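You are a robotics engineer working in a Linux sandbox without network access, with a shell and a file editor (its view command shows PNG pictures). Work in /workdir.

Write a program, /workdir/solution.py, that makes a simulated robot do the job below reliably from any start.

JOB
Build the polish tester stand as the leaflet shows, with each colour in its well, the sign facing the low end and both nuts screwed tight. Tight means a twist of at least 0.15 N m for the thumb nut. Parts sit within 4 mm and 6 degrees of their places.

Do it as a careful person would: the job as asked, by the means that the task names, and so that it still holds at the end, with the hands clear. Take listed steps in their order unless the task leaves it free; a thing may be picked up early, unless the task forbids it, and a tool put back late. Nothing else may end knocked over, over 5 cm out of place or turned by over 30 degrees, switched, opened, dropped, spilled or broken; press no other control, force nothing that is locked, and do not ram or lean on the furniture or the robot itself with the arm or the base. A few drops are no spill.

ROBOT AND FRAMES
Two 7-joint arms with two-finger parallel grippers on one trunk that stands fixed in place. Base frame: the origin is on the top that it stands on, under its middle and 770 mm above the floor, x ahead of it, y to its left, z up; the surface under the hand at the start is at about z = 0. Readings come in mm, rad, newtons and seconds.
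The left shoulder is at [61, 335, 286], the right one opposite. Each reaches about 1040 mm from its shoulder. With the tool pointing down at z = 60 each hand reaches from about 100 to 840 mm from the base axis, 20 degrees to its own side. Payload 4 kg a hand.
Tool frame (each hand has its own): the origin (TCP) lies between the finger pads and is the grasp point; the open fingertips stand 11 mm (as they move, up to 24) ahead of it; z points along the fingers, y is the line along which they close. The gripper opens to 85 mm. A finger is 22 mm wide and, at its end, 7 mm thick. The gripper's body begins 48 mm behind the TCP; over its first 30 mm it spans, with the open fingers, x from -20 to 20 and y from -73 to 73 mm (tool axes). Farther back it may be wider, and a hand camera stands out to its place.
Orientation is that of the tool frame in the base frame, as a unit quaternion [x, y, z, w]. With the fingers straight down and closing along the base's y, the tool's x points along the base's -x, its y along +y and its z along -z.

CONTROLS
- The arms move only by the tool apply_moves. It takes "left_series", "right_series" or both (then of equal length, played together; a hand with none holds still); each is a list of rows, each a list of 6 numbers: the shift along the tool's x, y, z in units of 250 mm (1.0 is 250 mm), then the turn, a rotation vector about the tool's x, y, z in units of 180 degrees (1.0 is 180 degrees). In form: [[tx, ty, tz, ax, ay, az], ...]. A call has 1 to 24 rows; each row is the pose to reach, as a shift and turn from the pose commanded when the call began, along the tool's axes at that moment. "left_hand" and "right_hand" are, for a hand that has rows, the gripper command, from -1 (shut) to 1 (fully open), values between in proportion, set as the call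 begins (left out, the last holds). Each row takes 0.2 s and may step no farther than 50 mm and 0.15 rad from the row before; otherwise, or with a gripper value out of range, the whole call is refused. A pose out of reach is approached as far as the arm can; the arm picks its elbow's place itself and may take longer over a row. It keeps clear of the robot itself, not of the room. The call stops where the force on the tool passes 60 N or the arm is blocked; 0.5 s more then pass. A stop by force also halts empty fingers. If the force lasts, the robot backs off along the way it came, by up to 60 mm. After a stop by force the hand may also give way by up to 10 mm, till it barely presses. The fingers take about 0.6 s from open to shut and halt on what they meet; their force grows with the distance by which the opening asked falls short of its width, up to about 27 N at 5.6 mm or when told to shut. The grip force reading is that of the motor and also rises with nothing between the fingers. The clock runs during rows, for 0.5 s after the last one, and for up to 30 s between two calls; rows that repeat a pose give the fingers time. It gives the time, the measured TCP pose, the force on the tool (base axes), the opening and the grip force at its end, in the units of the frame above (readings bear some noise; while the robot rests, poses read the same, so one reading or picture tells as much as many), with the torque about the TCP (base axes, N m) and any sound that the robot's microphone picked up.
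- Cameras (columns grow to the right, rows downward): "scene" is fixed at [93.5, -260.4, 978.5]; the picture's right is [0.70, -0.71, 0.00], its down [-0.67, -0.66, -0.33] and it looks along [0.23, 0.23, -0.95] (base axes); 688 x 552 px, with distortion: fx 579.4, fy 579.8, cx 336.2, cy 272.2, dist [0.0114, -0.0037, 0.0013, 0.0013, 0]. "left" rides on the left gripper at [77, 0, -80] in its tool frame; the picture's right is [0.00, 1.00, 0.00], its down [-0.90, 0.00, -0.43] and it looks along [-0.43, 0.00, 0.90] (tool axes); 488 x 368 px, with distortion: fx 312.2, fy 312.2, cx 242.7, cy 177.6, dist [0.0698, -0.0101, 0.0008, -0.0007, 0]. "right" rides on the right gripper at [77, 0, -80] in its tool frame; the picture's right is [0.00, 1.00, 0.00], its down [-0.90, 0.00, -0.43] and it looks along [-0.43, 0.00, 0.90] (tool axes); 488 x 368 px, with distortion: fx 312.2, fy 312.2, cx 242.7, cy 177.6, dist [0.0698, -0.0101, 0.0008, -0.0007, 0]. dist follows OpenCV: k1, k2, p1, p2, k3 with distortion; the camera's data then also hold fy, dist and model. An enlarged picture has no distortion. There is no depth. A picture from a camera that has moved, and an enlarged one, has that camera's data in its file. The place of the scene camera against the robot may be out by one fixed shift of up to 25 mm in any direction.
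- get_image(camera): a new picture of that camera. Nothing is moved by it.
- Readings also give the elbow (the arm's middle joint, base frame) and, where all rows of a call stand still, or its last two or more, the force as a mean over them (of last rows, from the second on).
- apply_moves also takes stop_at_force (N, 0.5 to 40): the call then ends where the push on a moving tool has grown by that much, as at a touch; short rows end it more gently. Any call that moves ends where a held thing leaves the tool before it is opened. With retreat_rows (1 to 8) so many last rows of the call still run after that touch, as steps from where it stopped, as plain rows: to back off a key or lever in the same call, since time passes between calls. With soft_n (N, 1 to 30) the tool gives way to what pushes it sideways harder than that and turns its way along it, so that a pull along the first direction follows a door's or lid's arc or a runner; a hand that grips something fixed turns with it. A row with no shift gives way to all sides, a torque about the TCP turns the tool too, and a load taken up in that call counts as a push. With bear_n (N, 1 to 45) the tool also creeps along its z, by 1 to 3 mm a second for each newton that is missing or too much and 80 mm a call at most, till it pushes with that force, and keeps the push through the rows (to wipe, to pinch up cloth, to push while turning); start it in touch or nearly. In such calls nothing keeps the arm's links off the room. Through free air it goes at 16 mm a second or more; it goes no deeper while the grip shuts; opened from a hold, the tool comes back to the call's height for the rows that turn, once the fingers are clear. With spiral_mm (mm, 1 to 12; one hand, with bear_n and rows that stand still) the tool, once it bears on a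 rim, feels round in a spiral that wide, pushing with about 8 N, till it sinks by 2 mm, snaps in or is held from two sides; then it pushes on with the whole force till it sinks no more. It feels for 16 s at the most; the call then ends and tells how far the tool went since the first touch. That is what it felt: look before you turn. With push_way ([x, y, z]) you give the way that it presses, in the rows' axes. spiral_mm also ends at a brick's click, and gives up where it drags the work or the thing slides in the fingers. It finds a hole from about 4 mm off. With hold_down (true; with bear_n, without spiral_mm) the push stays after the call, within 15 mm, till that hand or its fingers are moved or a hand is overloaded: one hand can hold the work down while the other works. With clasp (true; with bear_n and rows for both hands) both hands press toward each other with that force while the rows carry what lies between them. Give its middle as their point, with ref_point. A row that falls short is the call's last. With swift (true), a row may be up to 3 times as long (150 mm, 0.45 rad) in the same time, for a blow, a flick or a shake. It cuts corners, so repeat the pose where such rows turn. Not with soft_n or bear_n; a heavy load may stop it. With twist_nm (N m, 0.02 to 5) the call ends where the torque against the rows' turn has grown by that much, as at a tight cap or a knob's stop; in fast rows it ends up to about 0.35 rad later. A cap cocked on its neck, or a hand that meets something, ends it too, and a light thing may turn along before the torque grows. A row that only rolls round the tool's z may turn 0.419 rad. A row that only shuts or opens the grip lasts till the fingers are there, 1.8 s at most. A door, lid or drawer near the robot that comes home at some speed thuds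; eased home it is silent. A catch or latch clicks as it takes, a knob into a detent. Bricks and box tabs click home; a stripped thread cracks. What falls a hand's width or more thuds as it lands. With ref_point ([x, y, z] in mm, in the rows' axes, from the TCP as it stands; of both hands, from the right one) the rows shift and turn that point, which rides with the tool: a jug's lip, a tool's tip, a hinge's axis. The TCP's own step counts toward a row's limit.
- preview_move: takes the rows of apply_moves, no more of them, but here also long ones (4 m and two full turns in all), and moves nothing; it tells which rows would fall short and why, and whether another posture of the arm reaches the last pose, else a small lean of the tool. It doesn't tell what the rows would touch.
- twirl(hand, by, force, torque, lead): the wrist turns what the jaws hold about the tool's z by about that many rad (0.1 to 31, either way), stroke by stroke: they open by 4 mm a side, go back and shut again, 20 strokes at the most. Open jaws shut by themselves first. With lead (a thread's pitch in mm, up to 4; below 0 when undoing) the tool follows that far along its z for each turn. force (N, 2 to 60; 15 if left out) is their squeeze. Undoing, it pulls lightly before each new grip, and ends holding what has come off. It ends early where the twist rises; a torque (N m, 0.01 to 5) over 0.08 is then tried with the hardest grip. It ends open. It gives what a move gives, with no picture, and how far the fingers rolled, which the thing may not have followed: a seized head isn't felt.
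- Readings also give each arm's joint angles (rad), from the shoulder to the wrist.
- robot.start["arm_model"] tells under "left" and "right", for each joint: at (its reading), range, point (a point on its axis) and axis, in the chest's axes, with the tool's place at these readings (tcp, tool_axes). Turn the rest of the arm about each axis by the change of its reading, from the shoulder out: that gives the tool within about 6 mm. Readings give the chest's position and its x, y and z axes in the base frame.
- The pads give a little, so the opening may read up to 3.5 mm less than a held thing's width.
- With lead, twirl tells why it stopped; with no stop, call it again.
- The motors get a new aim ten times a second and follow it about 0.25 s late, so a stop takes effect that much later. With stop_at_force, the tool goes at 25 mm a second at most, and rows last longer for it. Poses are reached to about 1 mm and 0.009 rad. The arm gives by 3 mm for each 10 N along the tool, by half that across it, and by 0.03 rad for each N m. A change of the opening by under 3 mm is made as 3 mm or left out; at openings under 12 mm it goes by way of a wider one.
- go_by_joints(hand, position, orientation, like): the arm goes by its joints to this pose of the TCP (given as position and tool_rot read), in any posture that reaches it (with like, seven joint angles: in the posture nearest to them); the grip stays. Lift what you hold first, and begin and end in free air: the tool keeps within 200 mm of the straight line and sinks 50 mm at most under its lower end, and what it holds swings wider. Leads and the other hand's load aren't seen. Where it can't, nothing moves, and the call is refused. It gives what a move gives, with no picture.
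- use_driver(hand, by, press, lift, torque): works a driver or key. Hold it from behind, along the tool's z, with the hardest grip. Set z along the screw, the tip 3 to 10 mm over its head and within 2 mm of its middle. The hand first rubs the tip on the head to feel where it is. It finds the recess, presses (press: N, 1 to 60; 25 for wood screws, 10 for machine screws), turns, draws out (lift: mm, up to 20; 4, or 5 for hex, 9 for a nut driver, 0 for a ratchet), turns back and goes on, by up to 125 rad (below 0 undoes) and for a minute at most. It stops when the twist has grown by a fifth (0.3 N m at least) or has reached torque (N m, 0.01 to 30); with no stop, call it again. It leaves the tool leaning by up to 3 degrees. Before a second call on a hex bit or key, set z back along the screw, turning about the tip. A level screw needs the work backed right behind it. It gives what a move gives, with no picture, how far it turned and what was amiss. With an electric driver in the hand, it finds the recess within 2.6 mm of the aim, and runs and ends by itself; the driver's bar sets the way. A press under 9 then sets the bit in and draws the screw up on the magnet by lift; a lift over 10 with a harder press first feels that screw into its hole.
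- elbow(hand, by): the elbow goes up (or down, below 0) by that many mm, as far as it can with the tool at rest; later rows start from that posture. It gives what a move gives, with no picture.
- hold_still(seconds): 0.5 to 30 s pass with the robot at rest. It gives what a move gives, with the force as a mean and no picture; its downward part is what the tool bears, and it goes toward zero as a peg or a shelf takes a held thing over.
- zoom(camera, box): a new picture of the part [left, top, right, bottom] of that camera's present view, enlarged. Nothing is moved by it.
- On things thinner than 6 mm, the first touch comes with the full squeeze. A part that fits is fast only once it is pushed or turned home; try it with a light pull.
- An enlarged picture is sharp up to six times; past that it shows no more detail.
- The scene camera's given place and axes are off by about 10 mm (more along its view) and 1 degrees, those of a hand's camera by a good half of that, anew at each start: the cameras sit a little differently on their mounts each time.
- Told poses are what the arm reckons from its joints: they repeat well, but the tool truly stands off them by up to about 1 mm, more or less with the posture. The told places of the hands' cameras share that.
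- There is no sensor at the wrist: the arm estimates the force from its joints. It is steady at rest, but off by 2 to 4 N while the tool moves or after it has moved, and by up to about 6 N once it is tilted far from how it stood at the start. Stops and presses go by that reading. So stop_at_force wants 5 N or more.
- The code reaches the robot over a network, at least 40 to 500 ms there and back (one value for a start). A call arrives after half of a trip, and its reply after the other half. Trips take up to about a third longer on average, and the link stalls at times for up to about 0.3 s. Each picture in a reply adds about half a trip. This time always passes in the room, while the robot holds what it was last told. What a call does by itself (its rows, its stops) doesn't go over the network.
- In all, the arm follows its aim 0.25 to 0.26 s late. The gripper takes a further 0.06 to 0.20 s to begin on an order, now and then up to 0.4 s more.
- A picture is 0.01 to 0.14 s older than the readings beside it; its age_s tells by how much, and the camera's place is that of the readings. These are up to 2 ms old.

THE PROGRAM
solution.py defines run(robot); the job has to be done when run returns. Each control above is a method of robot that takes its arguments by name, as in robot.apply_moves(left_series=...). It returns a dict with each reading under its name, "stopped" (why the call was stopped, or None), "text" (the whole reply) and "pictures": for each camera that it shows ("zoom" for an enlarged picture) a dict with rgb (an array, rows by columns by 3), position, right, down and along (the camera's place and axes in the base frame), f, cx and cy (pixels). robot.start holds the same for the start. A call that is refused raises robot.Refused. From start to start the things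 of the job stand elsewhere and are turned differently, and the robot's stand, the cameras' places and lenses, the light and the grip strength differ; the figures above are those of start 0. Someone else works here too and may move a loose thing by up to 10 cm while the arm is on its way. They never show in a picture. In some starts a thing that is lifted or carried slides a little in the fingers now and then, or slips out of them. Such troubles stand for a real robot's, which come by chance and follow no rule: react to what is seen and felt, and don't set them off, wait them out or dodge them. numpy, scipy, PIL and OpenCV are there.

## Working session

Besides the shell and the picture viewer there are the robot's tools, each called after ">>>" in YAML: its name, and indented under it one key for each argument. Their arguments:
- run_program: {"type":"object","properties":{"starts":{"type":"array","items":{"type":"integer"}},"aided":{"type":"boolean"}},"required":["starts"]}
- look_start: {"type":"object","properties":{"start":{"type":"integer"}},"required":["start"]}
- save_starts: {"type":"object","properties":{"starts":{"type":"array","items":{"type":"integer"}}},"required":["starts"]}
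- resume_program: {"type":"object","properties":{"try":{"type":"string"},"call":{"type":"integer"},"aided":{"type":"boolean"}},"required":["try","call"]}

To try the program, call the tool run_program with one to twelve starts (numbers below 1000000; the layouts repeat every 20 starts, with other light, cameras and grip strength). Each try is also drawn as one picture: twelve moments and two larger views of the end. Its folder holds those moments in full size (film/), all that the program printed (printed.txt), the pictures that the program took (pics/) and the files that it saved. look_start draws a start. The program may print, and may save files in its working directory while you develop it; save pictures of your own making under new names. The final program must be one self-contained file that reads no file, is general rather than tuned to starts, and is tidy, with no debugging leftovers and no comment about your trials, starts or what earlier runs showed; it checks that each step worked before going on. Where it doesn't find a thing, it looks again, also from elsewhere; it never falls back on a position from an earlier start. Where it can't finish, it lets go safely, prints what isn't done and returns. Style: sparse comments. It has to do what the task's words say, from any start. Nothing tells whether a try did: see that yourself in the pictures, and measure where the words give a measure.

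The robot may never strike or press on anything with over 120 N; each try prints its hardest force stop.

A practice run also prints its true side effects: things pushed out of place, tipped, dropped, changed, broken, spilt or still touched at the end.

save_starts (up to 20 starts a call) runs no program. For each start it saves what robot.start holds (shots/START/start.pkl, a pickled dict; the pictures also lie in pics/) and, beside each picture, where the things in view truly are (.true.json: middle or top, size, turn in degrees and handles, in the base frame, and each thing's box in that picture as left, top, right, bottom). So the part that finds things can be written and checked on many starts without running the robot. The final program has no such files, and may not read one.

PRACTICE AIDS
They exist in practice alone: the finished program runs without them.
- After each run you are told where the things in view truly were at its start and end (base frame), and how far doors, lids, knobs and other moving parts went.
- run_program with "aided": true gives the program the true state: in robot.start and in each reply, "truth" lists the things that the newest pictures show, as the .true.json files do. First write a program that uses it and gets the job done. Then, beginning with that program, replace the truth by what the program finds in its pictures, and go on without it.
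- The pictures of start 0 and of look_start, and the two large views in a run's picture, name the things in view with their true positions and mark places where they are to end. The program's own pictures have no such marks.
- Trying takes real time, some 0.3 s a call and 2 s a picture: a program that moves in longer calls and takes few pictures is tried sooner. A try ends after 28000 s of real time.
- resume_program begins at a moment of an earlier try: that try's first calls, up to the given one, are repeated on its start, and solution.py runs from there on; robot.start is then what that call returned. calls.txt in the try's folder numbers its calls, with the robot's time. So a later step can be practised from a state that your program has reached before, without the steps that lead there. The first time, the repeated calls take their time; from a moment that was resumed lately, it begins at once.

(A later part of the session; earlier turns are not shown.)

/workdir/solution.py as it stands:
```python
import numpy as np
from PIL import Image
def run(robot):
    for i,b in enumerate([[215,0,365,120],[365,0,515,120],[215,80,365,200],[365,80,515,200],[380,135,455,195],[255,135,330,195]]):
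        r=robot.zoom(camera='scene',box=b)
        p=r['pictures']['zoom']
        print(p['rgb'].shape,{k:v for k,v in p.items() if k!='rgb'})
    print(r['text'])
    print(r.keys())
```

>>> run_program:
  starts: [1]
  aided: true

```text
start 1: the program ran to its end; ended at 4 s after 6 calls; force stops 0; side effects: none; picture: runs/002_start1/film.png
truly, at the start (base frame, mm): tester stand base middle [381.0, -93.0, 14.0], turned 93.0 degrees; stepped side middle [405.0, -380.0, 93.0], turned -90.0 degrees; well tray middle [225.0, 150.0, 16.0], turned -86.0 degrees; stepped side middle [405.0, -435.0, 93.0], turned -90.0 degrees; well tray middle [299.0, 155.0, 16.0], turned -86.0 degrees; notched brace middle [368.0, 160.0, 26.0], turned -86.0 degrees; header sign middle [457.0, 212.0, 36.0], turned -96.0 degrees; red polish tester middle [399.0, -322.0, 44.0], turned -85.0 degrees; orange polish tester middle [461.0, -339.0, 44.0], turned 174.0 degrees; yellow polish tester middle [362.0, -237.0, 44.0], turned -4.0 degrees; green polish tester middle [494.0, -266.0, 44.0], turned -26.0 degrees; blue polish tester middle [275.0, -250.0, 44.0], turned -90.0 degrees; purple polish tester middle [273.0, -300.0, 44.0], turned -14.0 degrees; thumb nut middle [294.0, -373.0, 18.0], turned -113.0 degrees; thumb nut middle [247.0, -435.0, 18.0], turned 28.0 degrees; hair roller middle [350.0, -704.0, 133.0], turned -180.0 degrees
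truly, at the end (base frame, mm): tester stand base middle [381.0, -93.0, 14.0], turned 93.0 degrees; stepped side middle [405.0, -380.0, 93.0], turned -90.0 degrees; well tray middle [225.0, 150.0, 16.0], turned -86.0 degrees; stepped side middle [405.0, -435.0, 93.0], turned -90.0 degrees; well tray middle [299.0, 155.0, 16.0], turned -86.0 degrees; notched brace middle [368.0, 160.0, 26.0], turned -86.0 degrees; header sign middle [457.0, 212.0, 36.0], turned -96.0 degrees; red polish tester middle [399.0, -322.0, 44.0], turned -85.0 degrees; orange polish tester middle [461.0, -339.0, 44.0], turned 174.0 degrees; yellow polish tester middle [362.0, -237.0, 44.0], turned -4.0 degrees; green polish tester middle [494.0, -266.0, 44.0], turned -26.0 degrees; blue polish tester middle [275.0, -250.0, 44.0], turned -90.0 degrees; purple polish tester middle [273.0, -300.0, 44.0], turned -14.0 degrees; thumb nut middle [294.0, -373.0, 18.0], turned -113.0 degrees; thumb nut middle [247.0, -435.0, 18.0], turned 28.0 degrees; hair roller middle [350.0, -704.0, 133.0], turned -180.0 degrees
(548, 688, 3) {'position': array([  24.8, -149.1,  955. ]), 'right': array([ 0.1579, -0.9875,  0.    ]), 'down': array([-0.9039, -0.1445, -0.4025]), 'along': array([ 0.3974,  0.0635, -0.9154]), 'f': 3145.6, 'cx': 555.4, 'cy': 1242.8, 'age_s': 0.114}
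(548, 688, 3) {'position': array([  24.8, -149.1,  955. ]), 'right': array([ 0.1579, -0.9875,  0.    ]), 'down': array([-0.9039, -0.1445, -0.4025]), 'along': array([ 0.3974,  0.0635, -0.9154]), 'f': 3143.5, 'cx': -128.9, 'cy': 1241.6, 'age_s': 0.061}
(548, 688, 3) {'position': array([  24.8, -149.1,  955. ]), 'right': array([ 0.1579, -0.9875,  0.    ]), 'down': array([-0.9039, -0.1445, -0.4025]), 'along': array([ 0.3974,  0.0635, -0.9154]), 'f': 3143.5, 'cx': 555.1, 'cy': 877.2, 'age_s': 0.121}
(548, 688, 3) {'position': array([  24.8, -149.1,  955. ]), 'right': array([ 0.1579, -0.9875,  0.    ]), 'down': array([-0.9039, -0.1445, -0.4025]), 'along': array([ 0.3974,  0.0635, -0.9154]), 'f': 3145.6, 'cx': -129.4, 'cy': 877.4, 'age_s': 0.092}
(548, 688, 3) {'position': array([  24.8, -149.1,  955. ]), 'right': array([ 0.1579, -0.9875,  0.    ]), 'down': array([-0.9039, -0.1445, -0.4025]), 'along': array([ 0.3974,  0.0635, -0.9154]), 'f': 6291.2, 'cx': -398.3, 'cy': 1252.5, 'age_s': 0.095}
(548, 688, 3) {'position': array([  24.8, -149.1,  955. ]), 'right': array([ 0.1579, -0.9875,  0.    ]), 'down': array([-0.9039, -0.1445, -0.4025]), 'along': array([ 0.3974,  0.0635, -0.9154]), 'f': 6291.2, 'cx': 743.5, 'cy': 1253.2, 'age_s': 0.062}
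9.14 times; it has an f, cx and cy of its own
dict_keys(['stopped', 'text', '9.14 times; it has an f, cx and cy of its own', 'truth', 'pictures'])
```

```bash
cd /workdir && ls runs/* runs/002_start1/*; cat runs/002_start1/calls.txt; python3 -c "
from PIL import Image
import glob
fs=sorted(glob.glob('runs/002_start1/pics/*zoom*.png'))
print(fs)
M=Image.new('RGB',(688*2,548*3))
for i,f in enumerate(fs):
    M.paste(Image.open(f),((i%2)*688,(i//2)*548))
M.save('tmp/a.png')
"
```

```text
runs/002_start1/calls.txt
runs/002_start1/film.png
runs/002_start1/printed.txt
runs/002_start1/solution.py

runs/002_start1:
calls.txt
film
film.png
pics
printed.txt
solution.py

runs/002_start1/film:
00_0s.png
01_0s.png
02_0s.png
03_0s.png
04_0s.png
05_0s.png
06_4s.png
07_4s.png
08_4s.png
09_4s.png
10_4s.png
11_4s.png

runs/002_start1/pics:
000_left.json
000_left.png
000_right.json
000_right.png
000_scene.json
000_scene.png
001_zoom.json
001_zoom.png
002_zoom.json
002_zoom.png
003_zoom.json
003_zoom.png
004_zoom.json
004_zoom.png
005_zoom.json
005_zoom.png
006_zoom.json
006_zoom.png
1 0.3 s zoom
2 1.0 s zoom
3 1.7 s zoom
4 2.4 s zoom
5 3.1 s zoom
6 3.8 s zoom
['runs/002_start1/pics/001_zoom.png', 'runs/002_start1/pics/002_zoom.png', 'runs/002_start1/pics/003_zoom.png', 'runs/002_start1/pics/004_zoom.png', 'runs/002_start1/pics/005_zoom.png', 'runs/002_start1/pics/006_zoom.png']
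```

View /workdir/tmp/a.png

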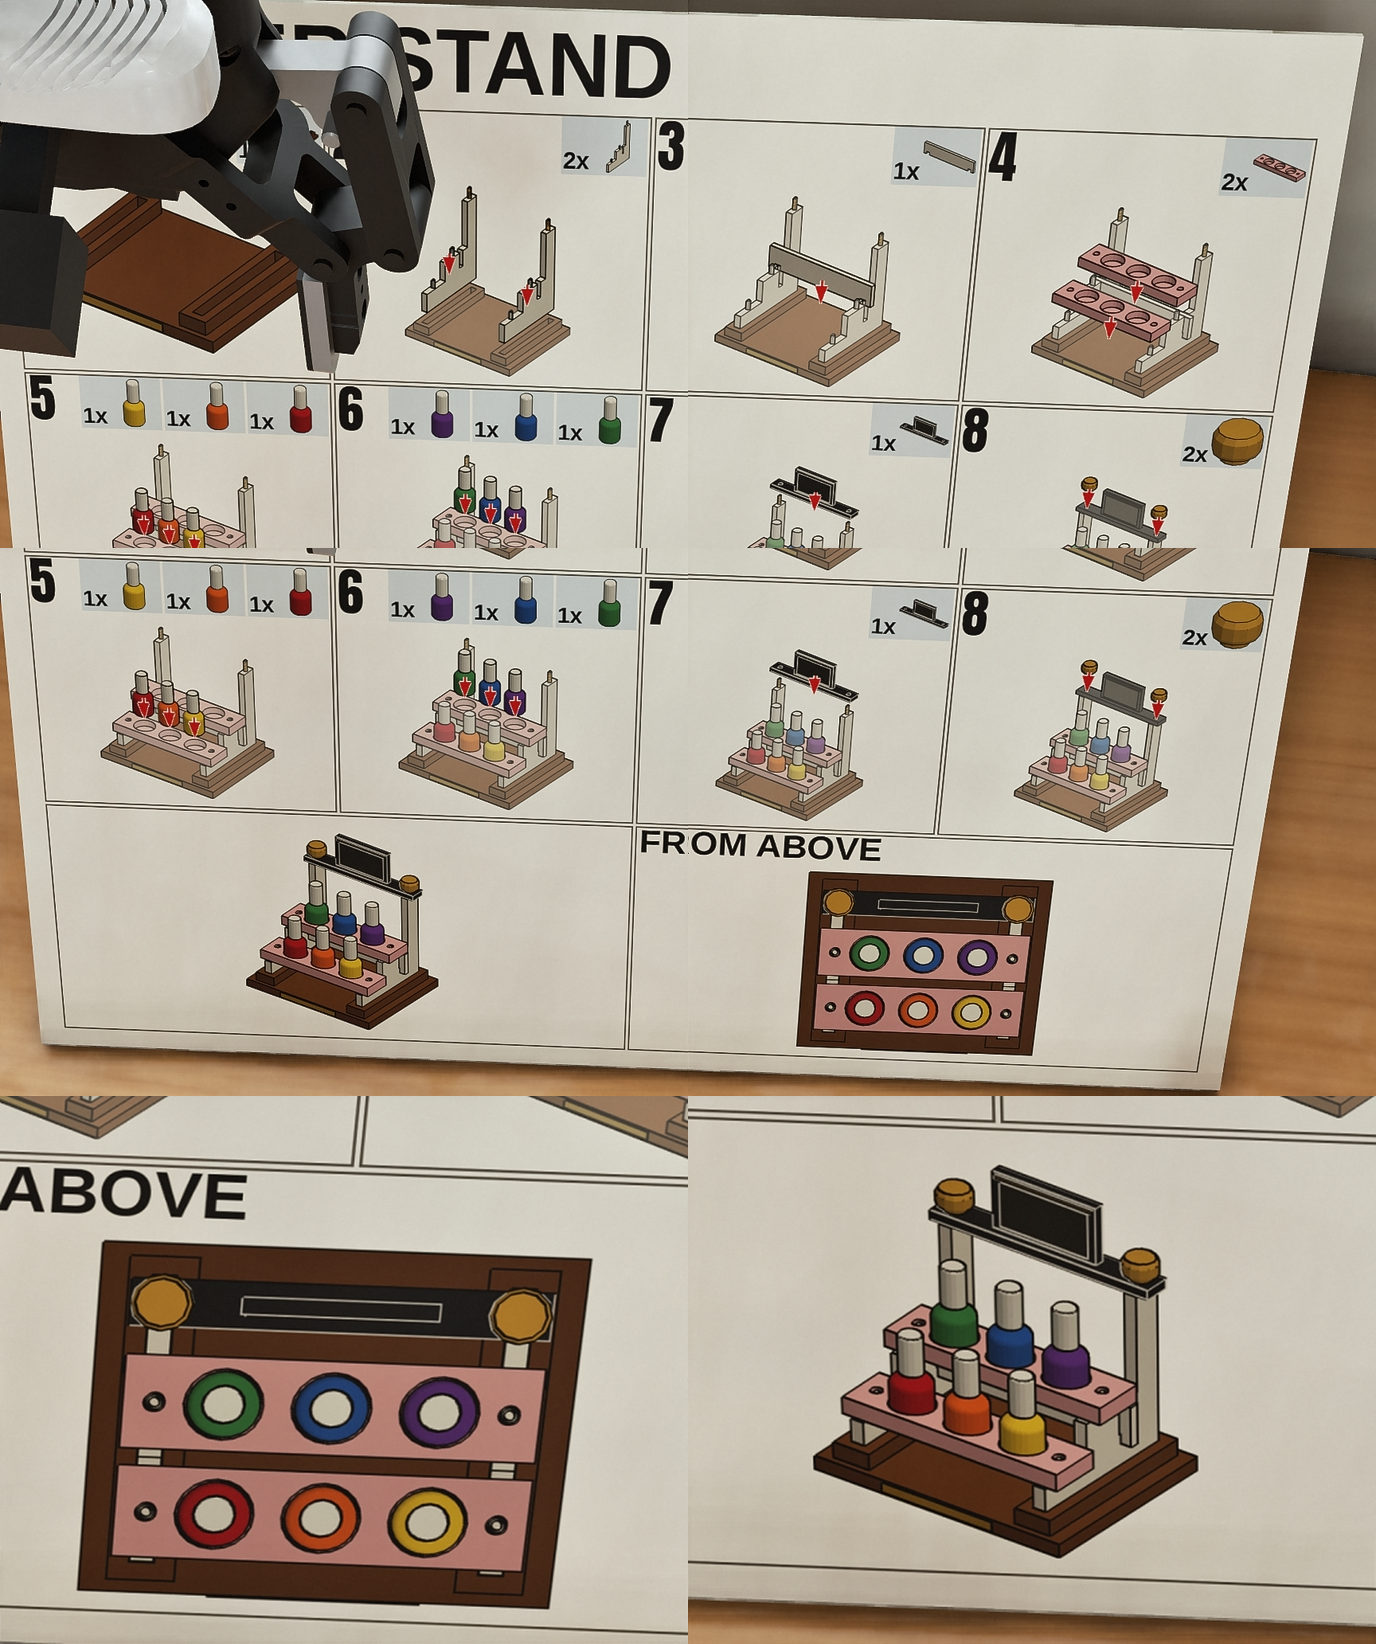

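```bash
cd /workdir
python3 -c "
from PIL import Image
c={0:(485,225),1:(417,171),2:(320,113),3:(238,208),4:(278,193),5:(360,168),6:(298,178),7:(269,255),8:(240,181),9:(302,194),10:(292,156),11:(310,152),12:(424,180),13:(420,160),14:(385,130),15:(320,152),16:(424,188),17:(337,150),18:(439,125),19:(335,180)}
M=Image.new('RGB',(1400,880))
for s,(x,y) in c.items():
    M.paste(Image.open(f'shots/{s}/pics/000_scene.png').crop((x-35,y-28,x+35,y+27)).resize((280,220),Image.BICUBIC),((s%5)*280,(s//5)*220))
M.save('tmp/a.png')
"
```

```text
(no output)
```

View /workdir/tmp/a.png

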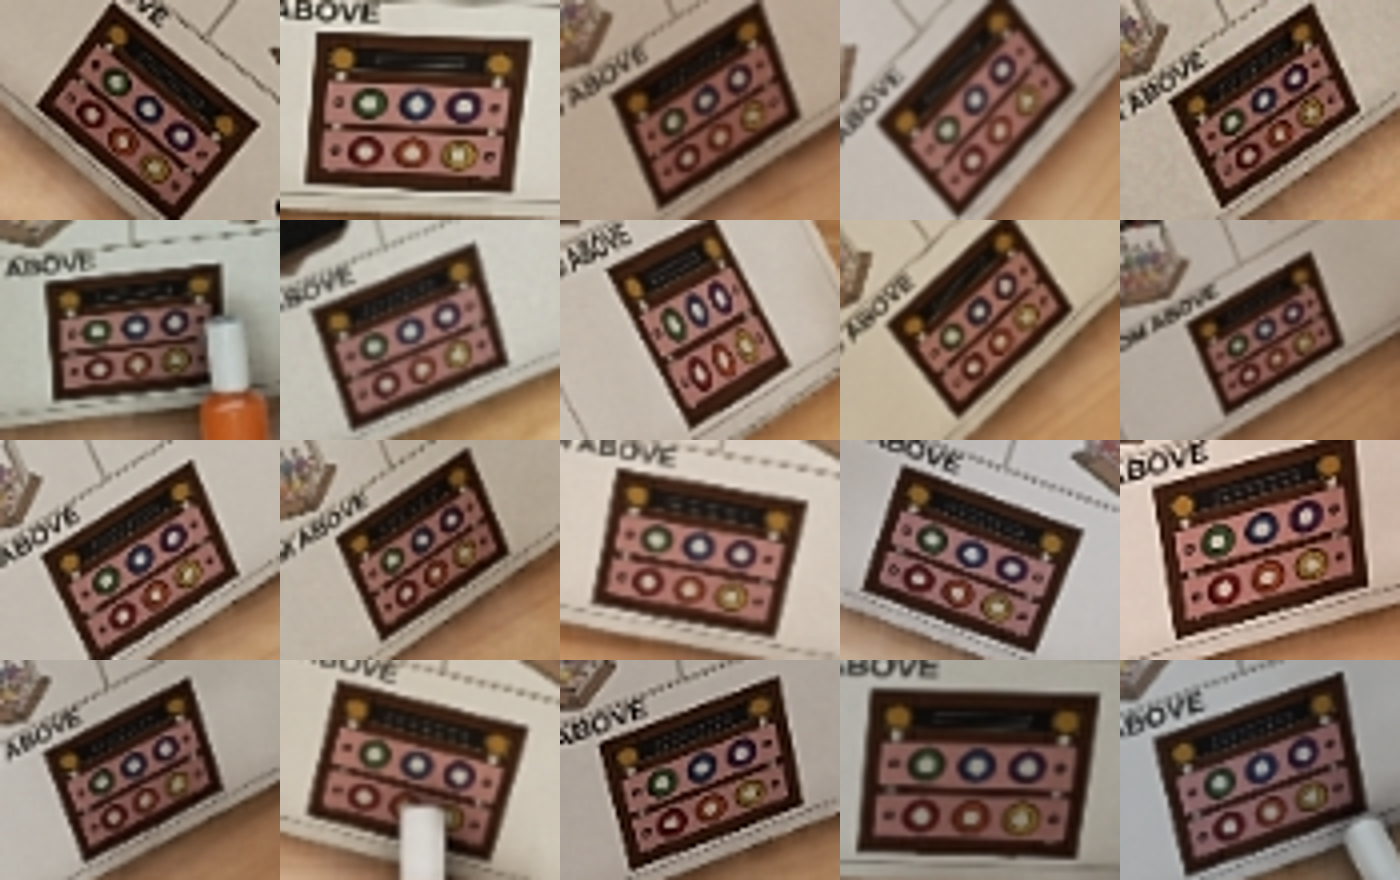

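>>> look_start:
  start: 6

```text
t: 0.0
left_position: [374.5, -38.6, 349.8]
left_tool_rot: [0.0, 1.0, -0.001, 0.001]
left_ft_force: [0.0, 0.0, 0.0]
left_torque: [0.0, 0.0, 0.0]
left_finger_gap: 85.3
left_grasp_force: 0.1
left_joint angles: [0.922, 0.414, 0.099, 1.196, -0.04, 1.532, 2.313]
left_elbow: [167.2, 198.1, 671.0]
right_position: [326.1, -506.7, 344.0]
right_tool_rot: [0.0, 1.0, 0.0, 0.0]
right_ft_force: [0.0, 0.0, 0.0]
right_torque: [0.0, 0.0, 0.0]
right_finger_gap: 85.3
right_grasp_force: 0.0
right_joint angles: [-0.459, 0.019, 0.134, 1.721, -0.003, 1.401, -2.546]
right_elbow: [66.0, -339.2, 706.9]
chest position: [-0.1, -0.1, 285.9]
chest axes: [[1.0, -0.0002, 0.0], [0.0002, 1.0, 0.0], [0.0, 0.0, 1.0]]
pictures: runs/003_start6/pics/000_scene.png, runs/003_start6/pics/000_right.png, runs/003_start6/pics/000_left.png
```

View /workdir/runs/003_start6/pics/000_scene.png

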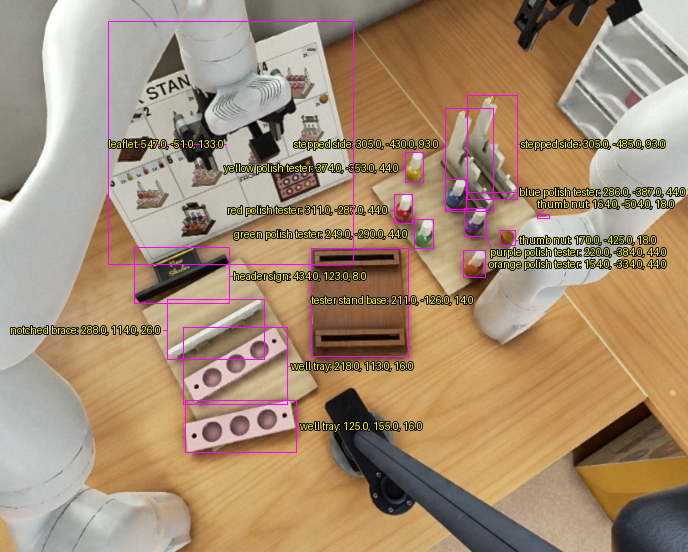

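```bash
mkdir -p /workdir/src /workdir/exp && cd /workdir && cat > exp/lib0.py <<'E'
import numpy as np, pickle, time
from scipy.spatial.transform import Rotation as Rot
np.set_printoptions(precision=2,suppress=True,linewidth=160)
def unit(v):
    v=np.asarray(v,float); return v/np.linalg.norm(v)
def pose(p,R):
    T=np.eye(4);T[:3,:3]=R;T[:3,3]=p;return T
def down(a):
    a=np.radians(a);c,s=np.cos(a),np.sin(a)
    return np.array([[c,s,0],[s,-c,0],[0,0,-1.]])
def rv(v): return Rot.from_rotvec(v).as_matrix()
def tcp(r,h): return pose(r[h+'_position'],Rot.from_quat(r[h+'_tool_rot']).as_matrix())
def rows(A,Bs,step=45,turn=.14):
    out=[];P=A
    for B in Bs:
        w=Rot.from_matrix(P[:3,:3].T@B[:3,:3]).as_rotvec();d=B[:3,3]-P[:3,3]
        n=max(1,int(np.ceil(max(np.linalg.norm(d)/step,np.linalg.norm(w)/turn))))
        for i in range(1,n+1):
            out.append(pose(P[:3,3]+d*i/n,P[:3,:3]@rv(w*i/n)))
        P=B
    return out
def rel(A,T):
    D=np.linalg.inv(A)@T
    return list(D[:3,3]/250)+list(Rot.from_matrix(D[:3,:3]).as_rotvec()/np.pi)
class Bot:
    def __init__(s,robot):
        s.robot=robot;s.r=robot.start;s.cmd={h:tcp(s.r,h) for h in('left','right')};s.log=[]
    def go(s,h,Bs,grip=None,step=45,turn=.14,**kw):
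        if not isinstance(Bs,list):Bs=[Bs]
        P=rows(s.cmd[h],Bs,step,turn)
        while P:
            c,P=P[:24],P[24:]
            a={h+'_series':[rel(s.cmd[h],T) for T in c]}
            if grip is not None:a[h+'_hand']=grip
            t=time.time()
            s.r=s.robot.apply_moves(**a,**kw)
            s.cmd[h]=c[-1]
            M=tcp(s.r,h);E=np.linalg.inv(c[-1])@M
            print(h,'t',s.r['t'],'p',M[:3,3],'err',M[:3,3]-c[-1][:3,3],np.degrees(Rot.from_matrix(E[:3,:3]).as_rotvec()),'q',s.r[h+'_joint angles'],'F',s.r[h+'_ft_force'],'gap',s.r[h+'_finger_gap'],s.r['stopped'],list(s.r.get('pictures',{})),'%.1fs'%(time.time()-t))
            if s.r['stopped'] or np.linalg.norm(E[:3,3])>3:
                print(s.r['text']);s.cmd[h]=M;break
        return s.r
def look(target,az,el,dist):
    # camera at dist from target; az = direction (deg) from target to camera, el = elevation
    a,e=np.radians(az),np.radians(el)
    back=np.array([np.cos(a)*np.cos(e),np.sin(a)*np.cos(e),np.sin(e)])
    R=down(az)@rv([0,np.radians(-(64.5-el)),0])
    if abs(R@np.array([-.43,0,.9028])@back+1)>1e-3:R=down(az)@rv([0,np.radians((64.5-el)),0])
    return pose(np.array(target)+back*dist-R@np.array([77,0,-80.]),R)
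E
cat > exp/e1.py <<'E'
def run(robot):
    b=Bot(robot)
    print(robot.start['truth'][0])
    r=b.go('left',pose([330,260,250],down(180)))
    print(r['text']); print(r.keys())
    r=robot.preview_move(left_series=[[0,0,0,0,0,.9],[2,0,0,0,0,.9]]);print(r)
    def shots(h):
        t=time.time()
        r=robot.zoom(camera=h,box=[122,92,366,276]);p=r['pictures']['zoom'];print(p['rgb'].shape,p['f'],p['cx'],p['cy'],time.time()-t)
    base=[381,-93,20]
    for az,el in[(180,85),(180,55),(270,85),(270,55),(225,65)]:
        b.go('right',look(base,az,el,330));shots('right')
    r=robot.zoom(camera='right',box=[0,0,488,368]);p=r['pictures']['zoom'];print(p['rgb'].shape,p['f'],p['cx'],p['cy'])
    r=robot.zoom(camera='right',box=[100,100,200,300]);p=r['pictures']['zoom'];print(p['rgb'].shape,p['f'],p['cx'],p['cy'])
    r=robot.get_image(camera='right');print(r['text'])
E
cat exp/lib0.py exp/e1.py > solution.py
```

```text
(no output)
```

>>> run_program:
  starts: [1]
  aided: true

```text
start 1: the program ran to its end; ended at 23 s after 15 calls; force stops 0; side effects: none; picture: runs/004_start1/film.png
truly, at the start (base frame, mm): tester stand base middle [381.0, -93.0, 14.0], turned 93.0 degrees; stepped side middle [405.0, -380.0, 93.0], turned -90.0 degrees; well tray middle [225.0, 150.0, 16.0], turned -86.0 degrees; stepped side middle [405.0, -435.0, 93.0], turned -90.0 degrees; well tray middle [299.0, 155.0, 16.0], turned -86.0 degrees; notched brace middle [368.0, 160.0, 26.0], turned -86.0 degrees; header sign middle [457.0, 212.0, 36.0], turned -96.0 degrees; red polish tester middle [399.0, -322.0, 44.0], turned -85.0 degrees; orange polish tester middle [461.0, -339.0, 44.0], turned 174.0 degrees; yellow polish tester middle [362.0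, -237.0, 44.0], turned -4.0 degrees; green polish tester middle [494.0, -266.0, 44.0], turned -26.0 degrees; blue polish tester middle [275.0, -250.0, 44.0], turned -90.0 degrees; purple polish tester middle [273.0, -300.0, 44.0], turned -14.0 degrees; thumb nut middle [294.0, -373.0, 18.0], turned -113.0 degrees; thumb nut middle [247.0, -435.0, 18.0], turned 28.0 degrees; hair roller middle [350.0, -704.0, 133.0], turned -180.0 degrees
truly, at the end (base frame, mm): tester stand base middle [381.0, -93.0, 14.0], turned 93.0 degrees; stepped side middle [405.0, -380.0, 93.0], turned -90.0 degrees; well tray middle [225.0, 150.0, 16.0], turned -86.0 degrees; stepped side middle [405.0, -435.0, 93.0], turned -90.0 degrees; well tray middle [299.0, 155.0, 16.0], turned -86.0 degrees; notched brace middle [368.0, 160.0, 26.0], turned -86.0 degrees; header sign middle [457.0, 212.0, 36.0], turned -96.0 degrees; red polish tester middle [399.0, -322.0, 44.0], turned -85.0 degrees; orange polish tester middle [461.0, -339.0, 44.0], turned 174.0 degrees; yellow polish tester middle [362.0, -237.0, 44.0], turned -4.0 degrees; green polish tester middle [494.0, -266.0, 44.0], turned -26.0 degrees; blue polish tester middle [275.0, -250.0, 44.0], turned -90.0 degrees; purple polish tester middle [273.0, -300.0, 44.0], turned -14.0 degrees; thumb nut middle [294.0, -373.0, 18.0], turned -113.0 degrees; thumb nut middle [247.0, -435.0, 18.0], turned 28.0 degrees; stand parts board middle [335.0, 157.0, 10.0], turned -86.0 degrees
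 [294.0, -373.0, 18.0], 'size': [26.0, 26.0, 20.0], 'yaw': -113.0, 'tilt': 0, 'foot_top_z': [8.0, 28.0]}, {'name': 'thumb nut', 'centre': [247.0, -435.0, 18.0], 'size': [26.0, 26.0, 20.0], 'yaw': 28.0, 'tilt': 0, 'foot_top_z': [8.0, 28.0]}, {'name': 'stand parts board', 'centre': [335.0, 157.0, 10.0], 'size': [200.0, 280.0, 20.0], 'yaw': -86.0, 'tilt': 0, 'foot_top_z': [0.0, 20.0]}], 'pictures': {}}
right t 6.7 p [396.8 -93.6 246.9] err [ 0.45 -0.6   0.06] [ 0.02 -0.22 -0.11] q [1.119, 0.744, 1.185, 1.445, -0.661, 1.763, -3.06] F [1.5, 0.5, -1.2] gap 85.1 None [] 3.6s
(372, 488, 3) 630.9 241.2 173.5 6.065760850906372
right t 10.0 p [291.7 -93.1 225.6] err [10.83 -0.1   1.47] [-0.11  2.39  0.01] q [2.018, 0.756, 1.894, 2.077, -0.737, 1.285, -3.014] F [0.2, 1.8, 0.0] gap 85.1 None [] 3.5s
t: 10.0
left_position: [330.1, 259.7, 250.1]
left_tool_rot: [-0.001, 1.0, -0.001, 0.0]
left_ft_force: [1.0, 0.0, 0.1]
left_torque: [0.15, -0.02, -0.01]
left_finger_gap: 85.1
left_grasp_force: 0.1
left_joint angles: [-0.103, 0.014, -0.353, 2.044, 0.003, 1.084, 2.889]
left_elbow: [63.0, 336.0, 707.0]
right_position: [291.7, -93.1, 225.6]
right_tool_rot: [0.0, 0.998, 0.001, 0.062]
right_ft_force: [0.2, 1.8, 0.0]
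right_torque: [-0.23, 0.09, 0.08]
right_finger_gap: 85.1
right_grasp_force: 0.0
right_joint angles: [2.018, 0.756, 1.894, 2.077, -0.737, 1.285, -3.014]
right_elbow: [-53.9, -59.9, 588.2]
right hand out of reach, approached as far as the arm can: row 4 (row 4: the arm would meet the robot's body; short by 10.0 mm and 0.035 rad)
right joints allow a turn about the tool's z of: [0.0, -6.283]
chest position: [-0.2, 0.1, 285.8]
chest axes: [[1.0, 0.0, 0.0], [0.0, 1.0, 0.0], [0.0, 0.0, 1.0]]
(372, 488, 3) 630.9 241.2 173.5 5.087734699249268
right t 14.1 p [380.9 -77.9 246.8] err [-0.1  -0.25 -0.04] [-0.13 -0.14 -0.19] q [1.508, 0.698, 1.19, 1.524, -0.311, 1.471, -1.887] F [-2.6, 1.2, -0.5] gap 85.1 None [] 4.4s
(372, 488, 3) 630.9 241.2 173.5 3.0520238876342773
right t 16.6 p [ 380.1 -193.8  225.3] err [-0.9  -0.67  1.17] [-0.18 -0.24 -0.23] q [1.204, 0.269, 1.175, 2.011, -0.48, 1.072, -1.367] F [0.5, 0.6, -0.9] gap 85.1 None [] 2.7s
(372, 488, 3) 630.9 241.2 173.5 5.426219701766968
right t 19.6 p [ 335.8 -137.3  238.9] err [-0.54  0.36  0.49] [ 0.19 -0.05  0.08] q [1.717, 0.442, 1.527, 1.957, -0.466, 1.21, -2.374] F [0.6, -0.1, -1.6] gap 85.1 None [] 3.5s
(372, 488, 3) 630.9 241.2 173.5 6.628442287445068
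(372, 488, 3) 323.0 242.3 180.1
(372, 488, 3) 586.7 415.6 145.1
taken
```

```bash
cd /workdir; ls runs; ls runs/004*/pics
```

```text
002_start1
003_start6
004_start1
000_left.json
000_left.png
000_right.json
000_right.png
000_scene.json
000_scene.png
005_zoom.json
005_zoom.png
007_zoom.json
007_zoom.png
010_zoom.json
010_zoom.png
012_zoom.json
012_zoom.png
015_zoom.json
015_zoom.png
016_zoom.json
016_zoom.png
017_zoom.json
017_zoom.png
018_right.json
018_right.png
```

```bash
cd /workdir; cat runs/004_start1/calls.txt; cut -c1-400 runs/004_start1/printed.txt | head -50; cat > mont.py <<'E'
import sys
from PIL import Image,ImageDraw
out=sys.argv[1];nc=int(sys.argv[2]);fs=sys.argv[3:]
ims=[Image.open(f).convert('RGB') for f in fs]
w=max(i.width for i in ims);h=max(i.height for i in ims)
M=Image.new('RGB',(w*nc,h*((len(ims)+nc-1)//nc)))
for k,i in enumerate(ims):
    M.paste(i,((k%nc)*w,(k//nc)*h));ImageDraw.Draw(M).text(((k%nc)*w+3,(k//nc)*h+3),fs[k].split('/')[-1],fill=(0,255,255))
M.save(out)
E
python3 mont.py tmp/a.png 3 runs/004_start1/pics/0{05,07,10,12,15}_zoom.png runs/004_start1/pics/018_right.png
```

```text
1 2.4 s apply_moves
2 2.9 s preview_move
3 6.7 s apply_moves
4 7.1 s zoom
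5 10.0 s apply_moves
6 10.4 s zoom
7 14.1 s apply_moves
8 14.6 s zoom
9 16.6 s apply_moves
10 17.1 s zoom
11 19.6 s apply_moves
12 20.1 s zoom
13 20.8 s zoom
14 21.5 s zoom
15 22.2 s get_image
{'name': 'tester stand base', 'centre': [381.0, -93.0, 14.0], 'size': [200.0, 164.0, 28.0], 'yaw': 93.0, 'tilt': 0, 'foot_top_z': [0.0, 28.0]}
left t 2.4 p [329.7 260.4 250. ] err [-0.3  0.4  0. ] [ 0.23 -0.   -0.23] q [-0.105, 0.01, -0.351, 2.047, 0.002, 1.082, 2.892] F [1.0, 0.0, 0.1] gap 85.1 None [] 2.5s
t: 2.4
left_position: [329.7, 260.4, 250.0]
left_tool_rot: [-0.002, 1.0, -0.002, 0.0]
left_ft_force: [1.0, 0.0, 0.1]
left_torque: [0.14, -0.02, 0.0]
left_finger_gap: 85.1
left_grasp_force: 0.1
left_joint angles: [-0.105, 0.01, -0.351, 2.047, 0.002, 1.082, 2.892]
left_elbow: [61.9, 336.0, 706.9]
right_position: [380.9, -469.4, 312.1]
right_tool_rot: [-0.001, 1.0, 0.001, 0.0]
right_ft_force: [-0.3, -0.4, 0.0]
right_torque: [0.06, -0.06, -0.01]
right_finger_gap: 85.1
right_grasp_force: 0.0
right_joint angles: [0.136, 0.113, 0.625, 1.742, -0.07, 1.309, -2.637]
right_elbow: [111.9, -329.9, 702.9]
left joints allow a turn about the tool's z of: [0.175, -5.934]
chest position: [-0.2, 0.1, 285.8]
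chest axes: [[1.0, 0.0001, 0.0], [-0.0001, 1.0, 0.0], [0.0, 0.0, 1.0]]
dict_keys(['stopped', 'text', 't', 'left_position', 'left_tool_rot', 'left_ft_force', 'left_torque', 'left_finger_gap', 'left_grasp_force', 'left_joint angles', 'left_elbow', 'right_position', 'right_tool_rot', 'right_ft_force', 'right_torque', 'right_finger_gap', 'right_grasp_force', 'right_joint angles', 'right_elbow', "left joints allow a turn about the tool's z of", 'chest position', 'chest ax
{'stopped': None, 'text': 'left hand would fall short: row 1, 2 (row 1: joint 6, 7 at its end (1 is at the shoulder); short by 1.0 mm and 1.047 rad; another posture of the arm reaches the last pose)', 'left hand would fall short': 'row 1, 2 (row 1: joint 6, 7 at its end (1 is at the shoulder); short by 1.0 mm and 1.047 rad; another posture of the arm reaches the last pose)', 'truth': [{'name': 'te
right t 6.7 p [396.8 -93.6 246.9] err [ 0.45 -0.6   0.06] [ 0.02 -0.22 -0.11] q [1.119, 0.744, 1.185, 1.445, -0.661, 1.763, -3.06] F [1.5, 0.5, -1.2] gap 85.1 None [] 3.6s
(372, 488, 3) 630.9 241.2 173.5 6.065760850906372
right t 10.0 p [291.7 -93.1 225.6] err [10.83 -0.1   1.47] [-0.11  2.39  0.01] q [2.018, 0.756, 1.894, 2.077, -0.737, 1.285, -3.014] F [0.2, 1.8, 0.0] gap 85.1 None [] 3.5s
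t: 10.0
left_position: [330.1, 259.7, 250.1]
left_tool_rot: [-0.001, 1.0, -0.001, 0.0]
left_ft_force: [1.0, 0.0, 0.1]
left_torque: [0.15, -0.02, -0.01]
left_finger_gap: 85.1
left_grasp_force: 0.1
left_joint angles: [-0.103, 0.014, -0.353, 2.044, 0.003, 1.084, 2.889]
left_elbow: [63.0, 336.0, 707.0]
right_position: [291.7, -93.1, 225.6]
right_tool_rot: [0.0, 0.998, 0.001, 0.062]
right_ft_force: [0.2, 1.8, 0.0]
right_torque: [-0.23, 0.09, 0.08]
right_finger_gap: 85.1
right_grasp_force: 0.0
right_joint angles: [2.018, 0.756, 1.894, 2.077, -0.737, 1.285, -3.014]
right_elbow: [-53.9, -59.9, 588.2]
right hand out of reach, approached as far as the arm can: row 4 (row 4: the arm would meet the robot's body; short by 10.0 mm and 0.035 rad)
right joints allow a turn about the tool's z of: [0.0, -6.283]
chest position: [-0.2, 0.1, 285.8]
chest axes: [[1.0, 0.0, 0.0], [0.0, 1.0, 0.0], [0.0, 0.0, 1.0]]
(372, 488, 3) 630.9 241.2 173.5 5.087734699249268
right t 14.1 p [380.9 -77.9 246.8] err [-0.1  -0.25 -0.04] [-0.13 -0.14 -0.19] q [1.508, 0.698, 1.19, 1.524, -0.311, 1.471, -1.887] F [-2.6, 1.2, -0.5] gap 85.1 None [] 4.4s
```

View /workdir/tmp/a.png

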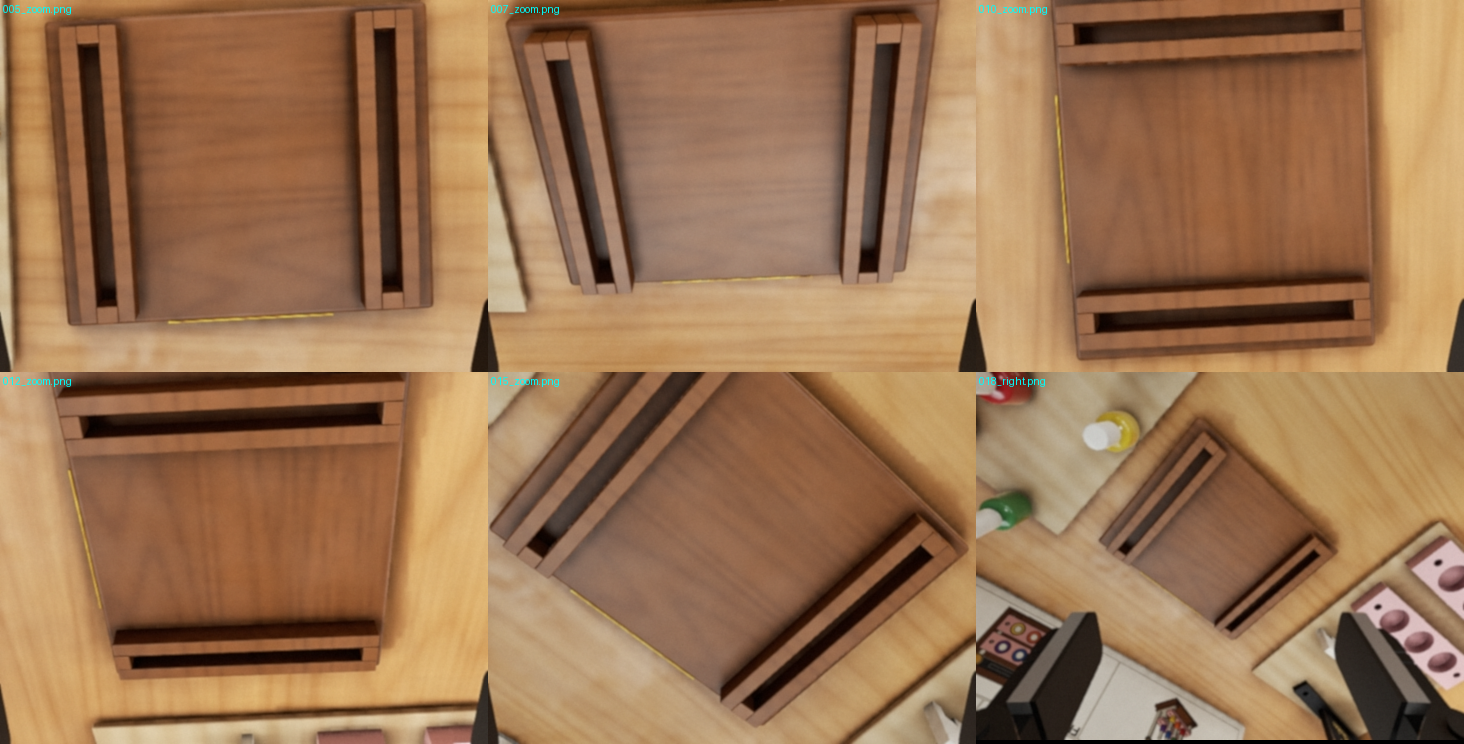

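```bash
cd /workdir
cat > exp/kin.py <<'E'
class Kin:
    def __init__(s,start,h):
        m=start['arm_model'][h];C=pose(start['chest position'],np.array(start['chest axes']).T)
        s.at=np.array(m['at']);s.lim=np.array(m['range'])
        s.pt=np.array(m['point'])@C[:3,:3].T+C[:3,3];s.ax=np.array(m['axis'])@C[:3,:3].T
        s.ax/=np.linalg.norm(s.ax,axis=1)[:,None]
        s.T0=C@pose(m['tcp'],Rot.from_matrix(np.array(m['tool_axes']).T).as_matrix())
    def fk(s,q):
        R=np.eye(3);t=np.zeros(3);P=[];A=[]
        for i in range(7):
            P.append(R@s.pt[i]+t);A.append(R@s.ax[i])
            Ri=rv(s.ax[i]*(q[i]-s.at[i]));t=t+R@(s.pt[i]-Ri@s.pt[i]);R=R@Ri
        return pose(t,R)@s.T0,np.array(P),np.array(A)
    def ik(s,T,q0=None):
        w=T[:3,3]-T[:3,2]*310-s.pt[0];az=np.arctan2(w[1],w[0])*s.ax[0,2]
        q=np.array([az,.4,0,1.6,0,1.1,0.]) if q0 is None else np.array(q0)
        if q0 is None:
            F=s.fk(q)[0];D=F[:3,:3].T@T[:3,:3];q[6]=np.arctan2(D[1,0]-D[0,1],D[0,0]+D[1,1])*np.sign(s.fk(q)[2][6]@F[:3,2])
        for it in range(60):
            F,P,A=s.fk(q)
            e=np.r_[(T[:3,3]-F[:3,3])/300,Rot.from_matrix(T[:3,:3]@F[:3,:3].T).as_rotvec()]
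            if np.abs(e).max()<1e-4:break
            J=np.r_[np.cross(A,F[:3,3]-P).T/300,A.T];J[:,2]=0
            dq=J.T@np.linalg.solve(J@J.T+1e-3*np.eye(6),e);q+=dq*min(1,.4/np.abs(dq).max())
        q=(q+np.pi)%(2*np.pi)-np.pi
        ok=np.abs(e).max()<1e-3 and np.all(q>s.lim[:,0]+.03) and np.all(q<s.lim[:,1]-.03)
        return q,ok
E
cat > tmp/t.py <<'E'
exec(open('exp/lib0.py').read());exec(open('exp/kin.py').read())
st=pickle.load(open('shots/1/start.pkl','rb'))
for h in['left','right']:
    k=Kin(st,h);T,P,A=k.fk(np.zeros(7));print(T,P,A,sep='\n')
    for a in(0,90,180,270):print(a,k.ik(pose([350,0,100],down(a))))
E
python3 tmp/t.py
```

```text
[[  -1.     -0.     -0.     59.63]
 [   0.     -1.      0.    328.77]
 [  -0.      0.      1.   1330.42]
 [   0.      0.      0.      1.  ]]
[[  59.8   330.1   157.5 ]
 [  59.81  335.45  285.8 ]
 [  59.75  341.85  496.19]
 [  59.77  335.53  706.58]
 [  59.79  329.14  915.05]
 [  59.7   328.95 1020.91]
 [  59.65  328.8  1188.42]]
[[ 0.  0. -1.]
 [ 0.  1.  0.]
 [-0.  0.  1.]
 [ 0.  1. -0.]
 [-0.  0.  1.]
 [ 0.  1. -0.]
 [-0.  0.  1.]]
0 (array([ 0.85,  0.57,  0.  ,  1.83,  0.  ,  0.74, -0.85]), np.True_)
90 (array([ 0.85,  0.57,  0.  ,  1.83,  0.  ,  0.74, -2.42]), np.True_)
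180 (array([0.85, 0.57, 0.  , 1.83, 0.  , 0.75, 2.29]), np.True_)
270 (array([0.85, 0.57, 0.  , 1.83, 0.  , 0.75, 0.72]), np.True_)
[[  -1.     -0.     -0.     59.69]
 [   0.     -1.      0.   -328.54]
 [  -0.      0.      1.   1330.44]
 [   0.      0.      0.      1.  ]]
[[  59.8  -329.9   157.5 ]
 [  59.77 -335.25  285.8 ]
 [  59.81 -341.64  496.24]
 [  59.79 -335.33  706.6 ]
 [  59.72 -328.92  915.04]
 [  59.72 -328.75 1020.93]
 [  59.7  -328.57 1188.44]]
[[ 0.  0.  1.]
 [ 0.  1.  0.]
 [ 0.  0. -1.]
 [ 0.  1. -0.]
 [ 0. -0. -1.]
 [ 0.  1. -0.]
 [ 0. -0. -1.]]
0 (array([ 0.85,  0.57,  0.  ,  1.83, -0.  ,  0.74, -0.85]), np.True_)
90 (array([ 0.85,  0.57,  0.  ,  1.83, -0.  ,  0.74,  0.72]), np.True_)
180 (array([ 0.85,  0.57,  0.  ,  1.83, -0.  ,  0.74,  2.3 ]), np.True_)
270 (array([ 0.85,  0.57,  0.  ,  1.83, -0.  ,  0.74, -2.42]), np.True_)
```

```bash
cd /workdir && cat shots/7/pics/000_scene.json; cat >> exp/lib0.py <<'E'
def project(p,X):
    d=np.atleast_2d(X)-p['position'];z=d@p['along']
    return np.c_[p['cx']+p['f']*(d@p['right'])/z,p['cy']+p['f']*(d@p['down'])/z]
def zoom_at(robot,cam,p,X,half):
    u=project(p,X)[0];z=(np.array(X)-p['position'])@p['along'];w=half*p['f']/z;H,W=p['rgb'].shape[:2];hh=w*H/W
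    return robot.zoom(camera=cam,box=[int(max(0,u[0]-w)),int(max(0,u[1]-hh)),int(min(W,u[0]+w)),int(min(H,u[1]+hh))])['pictures']['zoom']
def jump(b,h,T):
    k=Kin(b.robot.start,h);q,ok=k.ik(T);t=time.time()
    b.r=b.robot.go_by_joints(hand=h,position=list(T[:3,3]),orientation=list(Rot.from_matrix(T[:3,:3]).as_quat()),like=list(q))
    b.cmd[h]=T.copy();M=tcp(b.r,h)
    print('jump',h,ok,'t',b.r['t'],q,b.r[h+'_joint angles'],M[:3,3]-T[:3,3],b.r['stopped'],'%.1fs'%(time.time()-t))
E
cat > exp/e2.py <<'E'
def run(robot):
    b=Bot(robot);sc=robot.start['pictures']['scene']
    def grip(h,g): b.go(h,[b.cmd[h]]*2,grip=g);print('grip',b.r[h+'_finger_gap'],b.r[h+'_grasp_force'])
    def pick(h,p,a,op):
        p=np.array(p,float)
        jump(b,h,pose([p[0],p[1],280],down(a)))
        b.go(h,[pose(p+[0,0,40],down(a))],grip=op)
        b.go(h,[pose(p,down(a))],step=15)
        grip(h,-1)
        b.go(h,pose([p[0],p[1],280],down(a)))
    def put(h,p,a,op):
        p=np.array(p,float)
        jump(b,h,pose([p[0],p[1],280],down(a)))
        b.go(h,[pose(p+[0,0,25],down(a))]);b.go(h,[pose(p-[0,0,2],down(a))],stop_at_force=8)
        grip(h,op);b.go(h,pose([p[0],p[1],280],down(a)))
    C=sc['position'];S=C+unit([sc['along'][0],sc['along'][1],0])*480;print(C,S)
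    az=np.degrees(np.arctan2(sc['along'][1],sc['along'][0]))
    def show(h,dz,angs,half):
        for a in angs:
            jump(b,h,pose(S+[0,0,dz],down(az+a)));zoom_at(robot,'scene',sc,S,half)
    jump(b,'right',pose([400,-450,320],down(0)))
    pick('left',[341,315,34],-91,-.3);show('left',8,[90],110);put('left',[341,315,34],-91,-.3)
    pick('left',[412,313,52],-91,-.3);show('left',16,[90,0],110);put('left',[412,313,52],-91,-.3)
    pick('left',[271,317,26],-91,.5)
    jump(b,'left',pose(S+[0,0,10],down(az+90)@rv([.5,0,0])));zoom_at(robot,'scene',sc,S,110)
    jump(b,'left',pose(S+[0,0,10],down(az+90)@rv([-.5,0,0])));zoom_at(robot,'scene',sc,S,110)
    put('left',[271,317,26],-91,.5)
    jump(b,'left',pose(S+[0,0,-40],down(az+90)));zoom_at(robot,'scene',sc,S+[0,0,30],170)
    jump(b,'left',pose(S+[0,0,-40],down(az)));zoom_at(robot,'scene',sc,S+[0,0,30],170)
    grip('left',-.4);zoom_at(robot,'scene',sc,S+[0,0,30],170)
    jump(b,'left',pose([400,480,300],down(0)))
    pick('right',[363+57,-276,140],2,-.3)
    robot.get_image(camera='right')
    jump(b,'right',pose([400,50,300],down(az+90)));zoom_at(robot,'scene',sc,[400,50,250],170)
    put('right',[363+57,-276,140],2,-.3)
E
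cat exp/lib0.py exp/kin.py exp/e2.py > solution.py
```

```text
{"position": [25.0, 806.8, 352.4], "right": [-0.8999, -0.436, 0.0], "down": [-0.1369, 0.2826, -0.9494], "along": [0.414, -0.8544, -0.314], "f": 658.1, "cx": 336.2, "cy": 272.2, "fy": 658.5, "dist": [0.0114, -0.0037, 0.0013, 0.0013, 0], "model": "radial", "age_s": 0.042}
```

```bash
cd /workdir && sed -i "s/S=C+unit(\[sc\['along'\]\[0\],sc\['along'\]\[1\],0\])\*480/S=np.array([380,330,300.])/; s/az=np.degrees(np.arctan2(sc\['along'\]\[1\],sc\['along'\]\[0\]))/az=np.degrees(np.arctan2(S[1]-C[1],S[0]-C[0]))/" exp/e2.py && cat exp/lib0.py exp/kin.py exp/e2.py > solution.py
```

```text
(no output)
```

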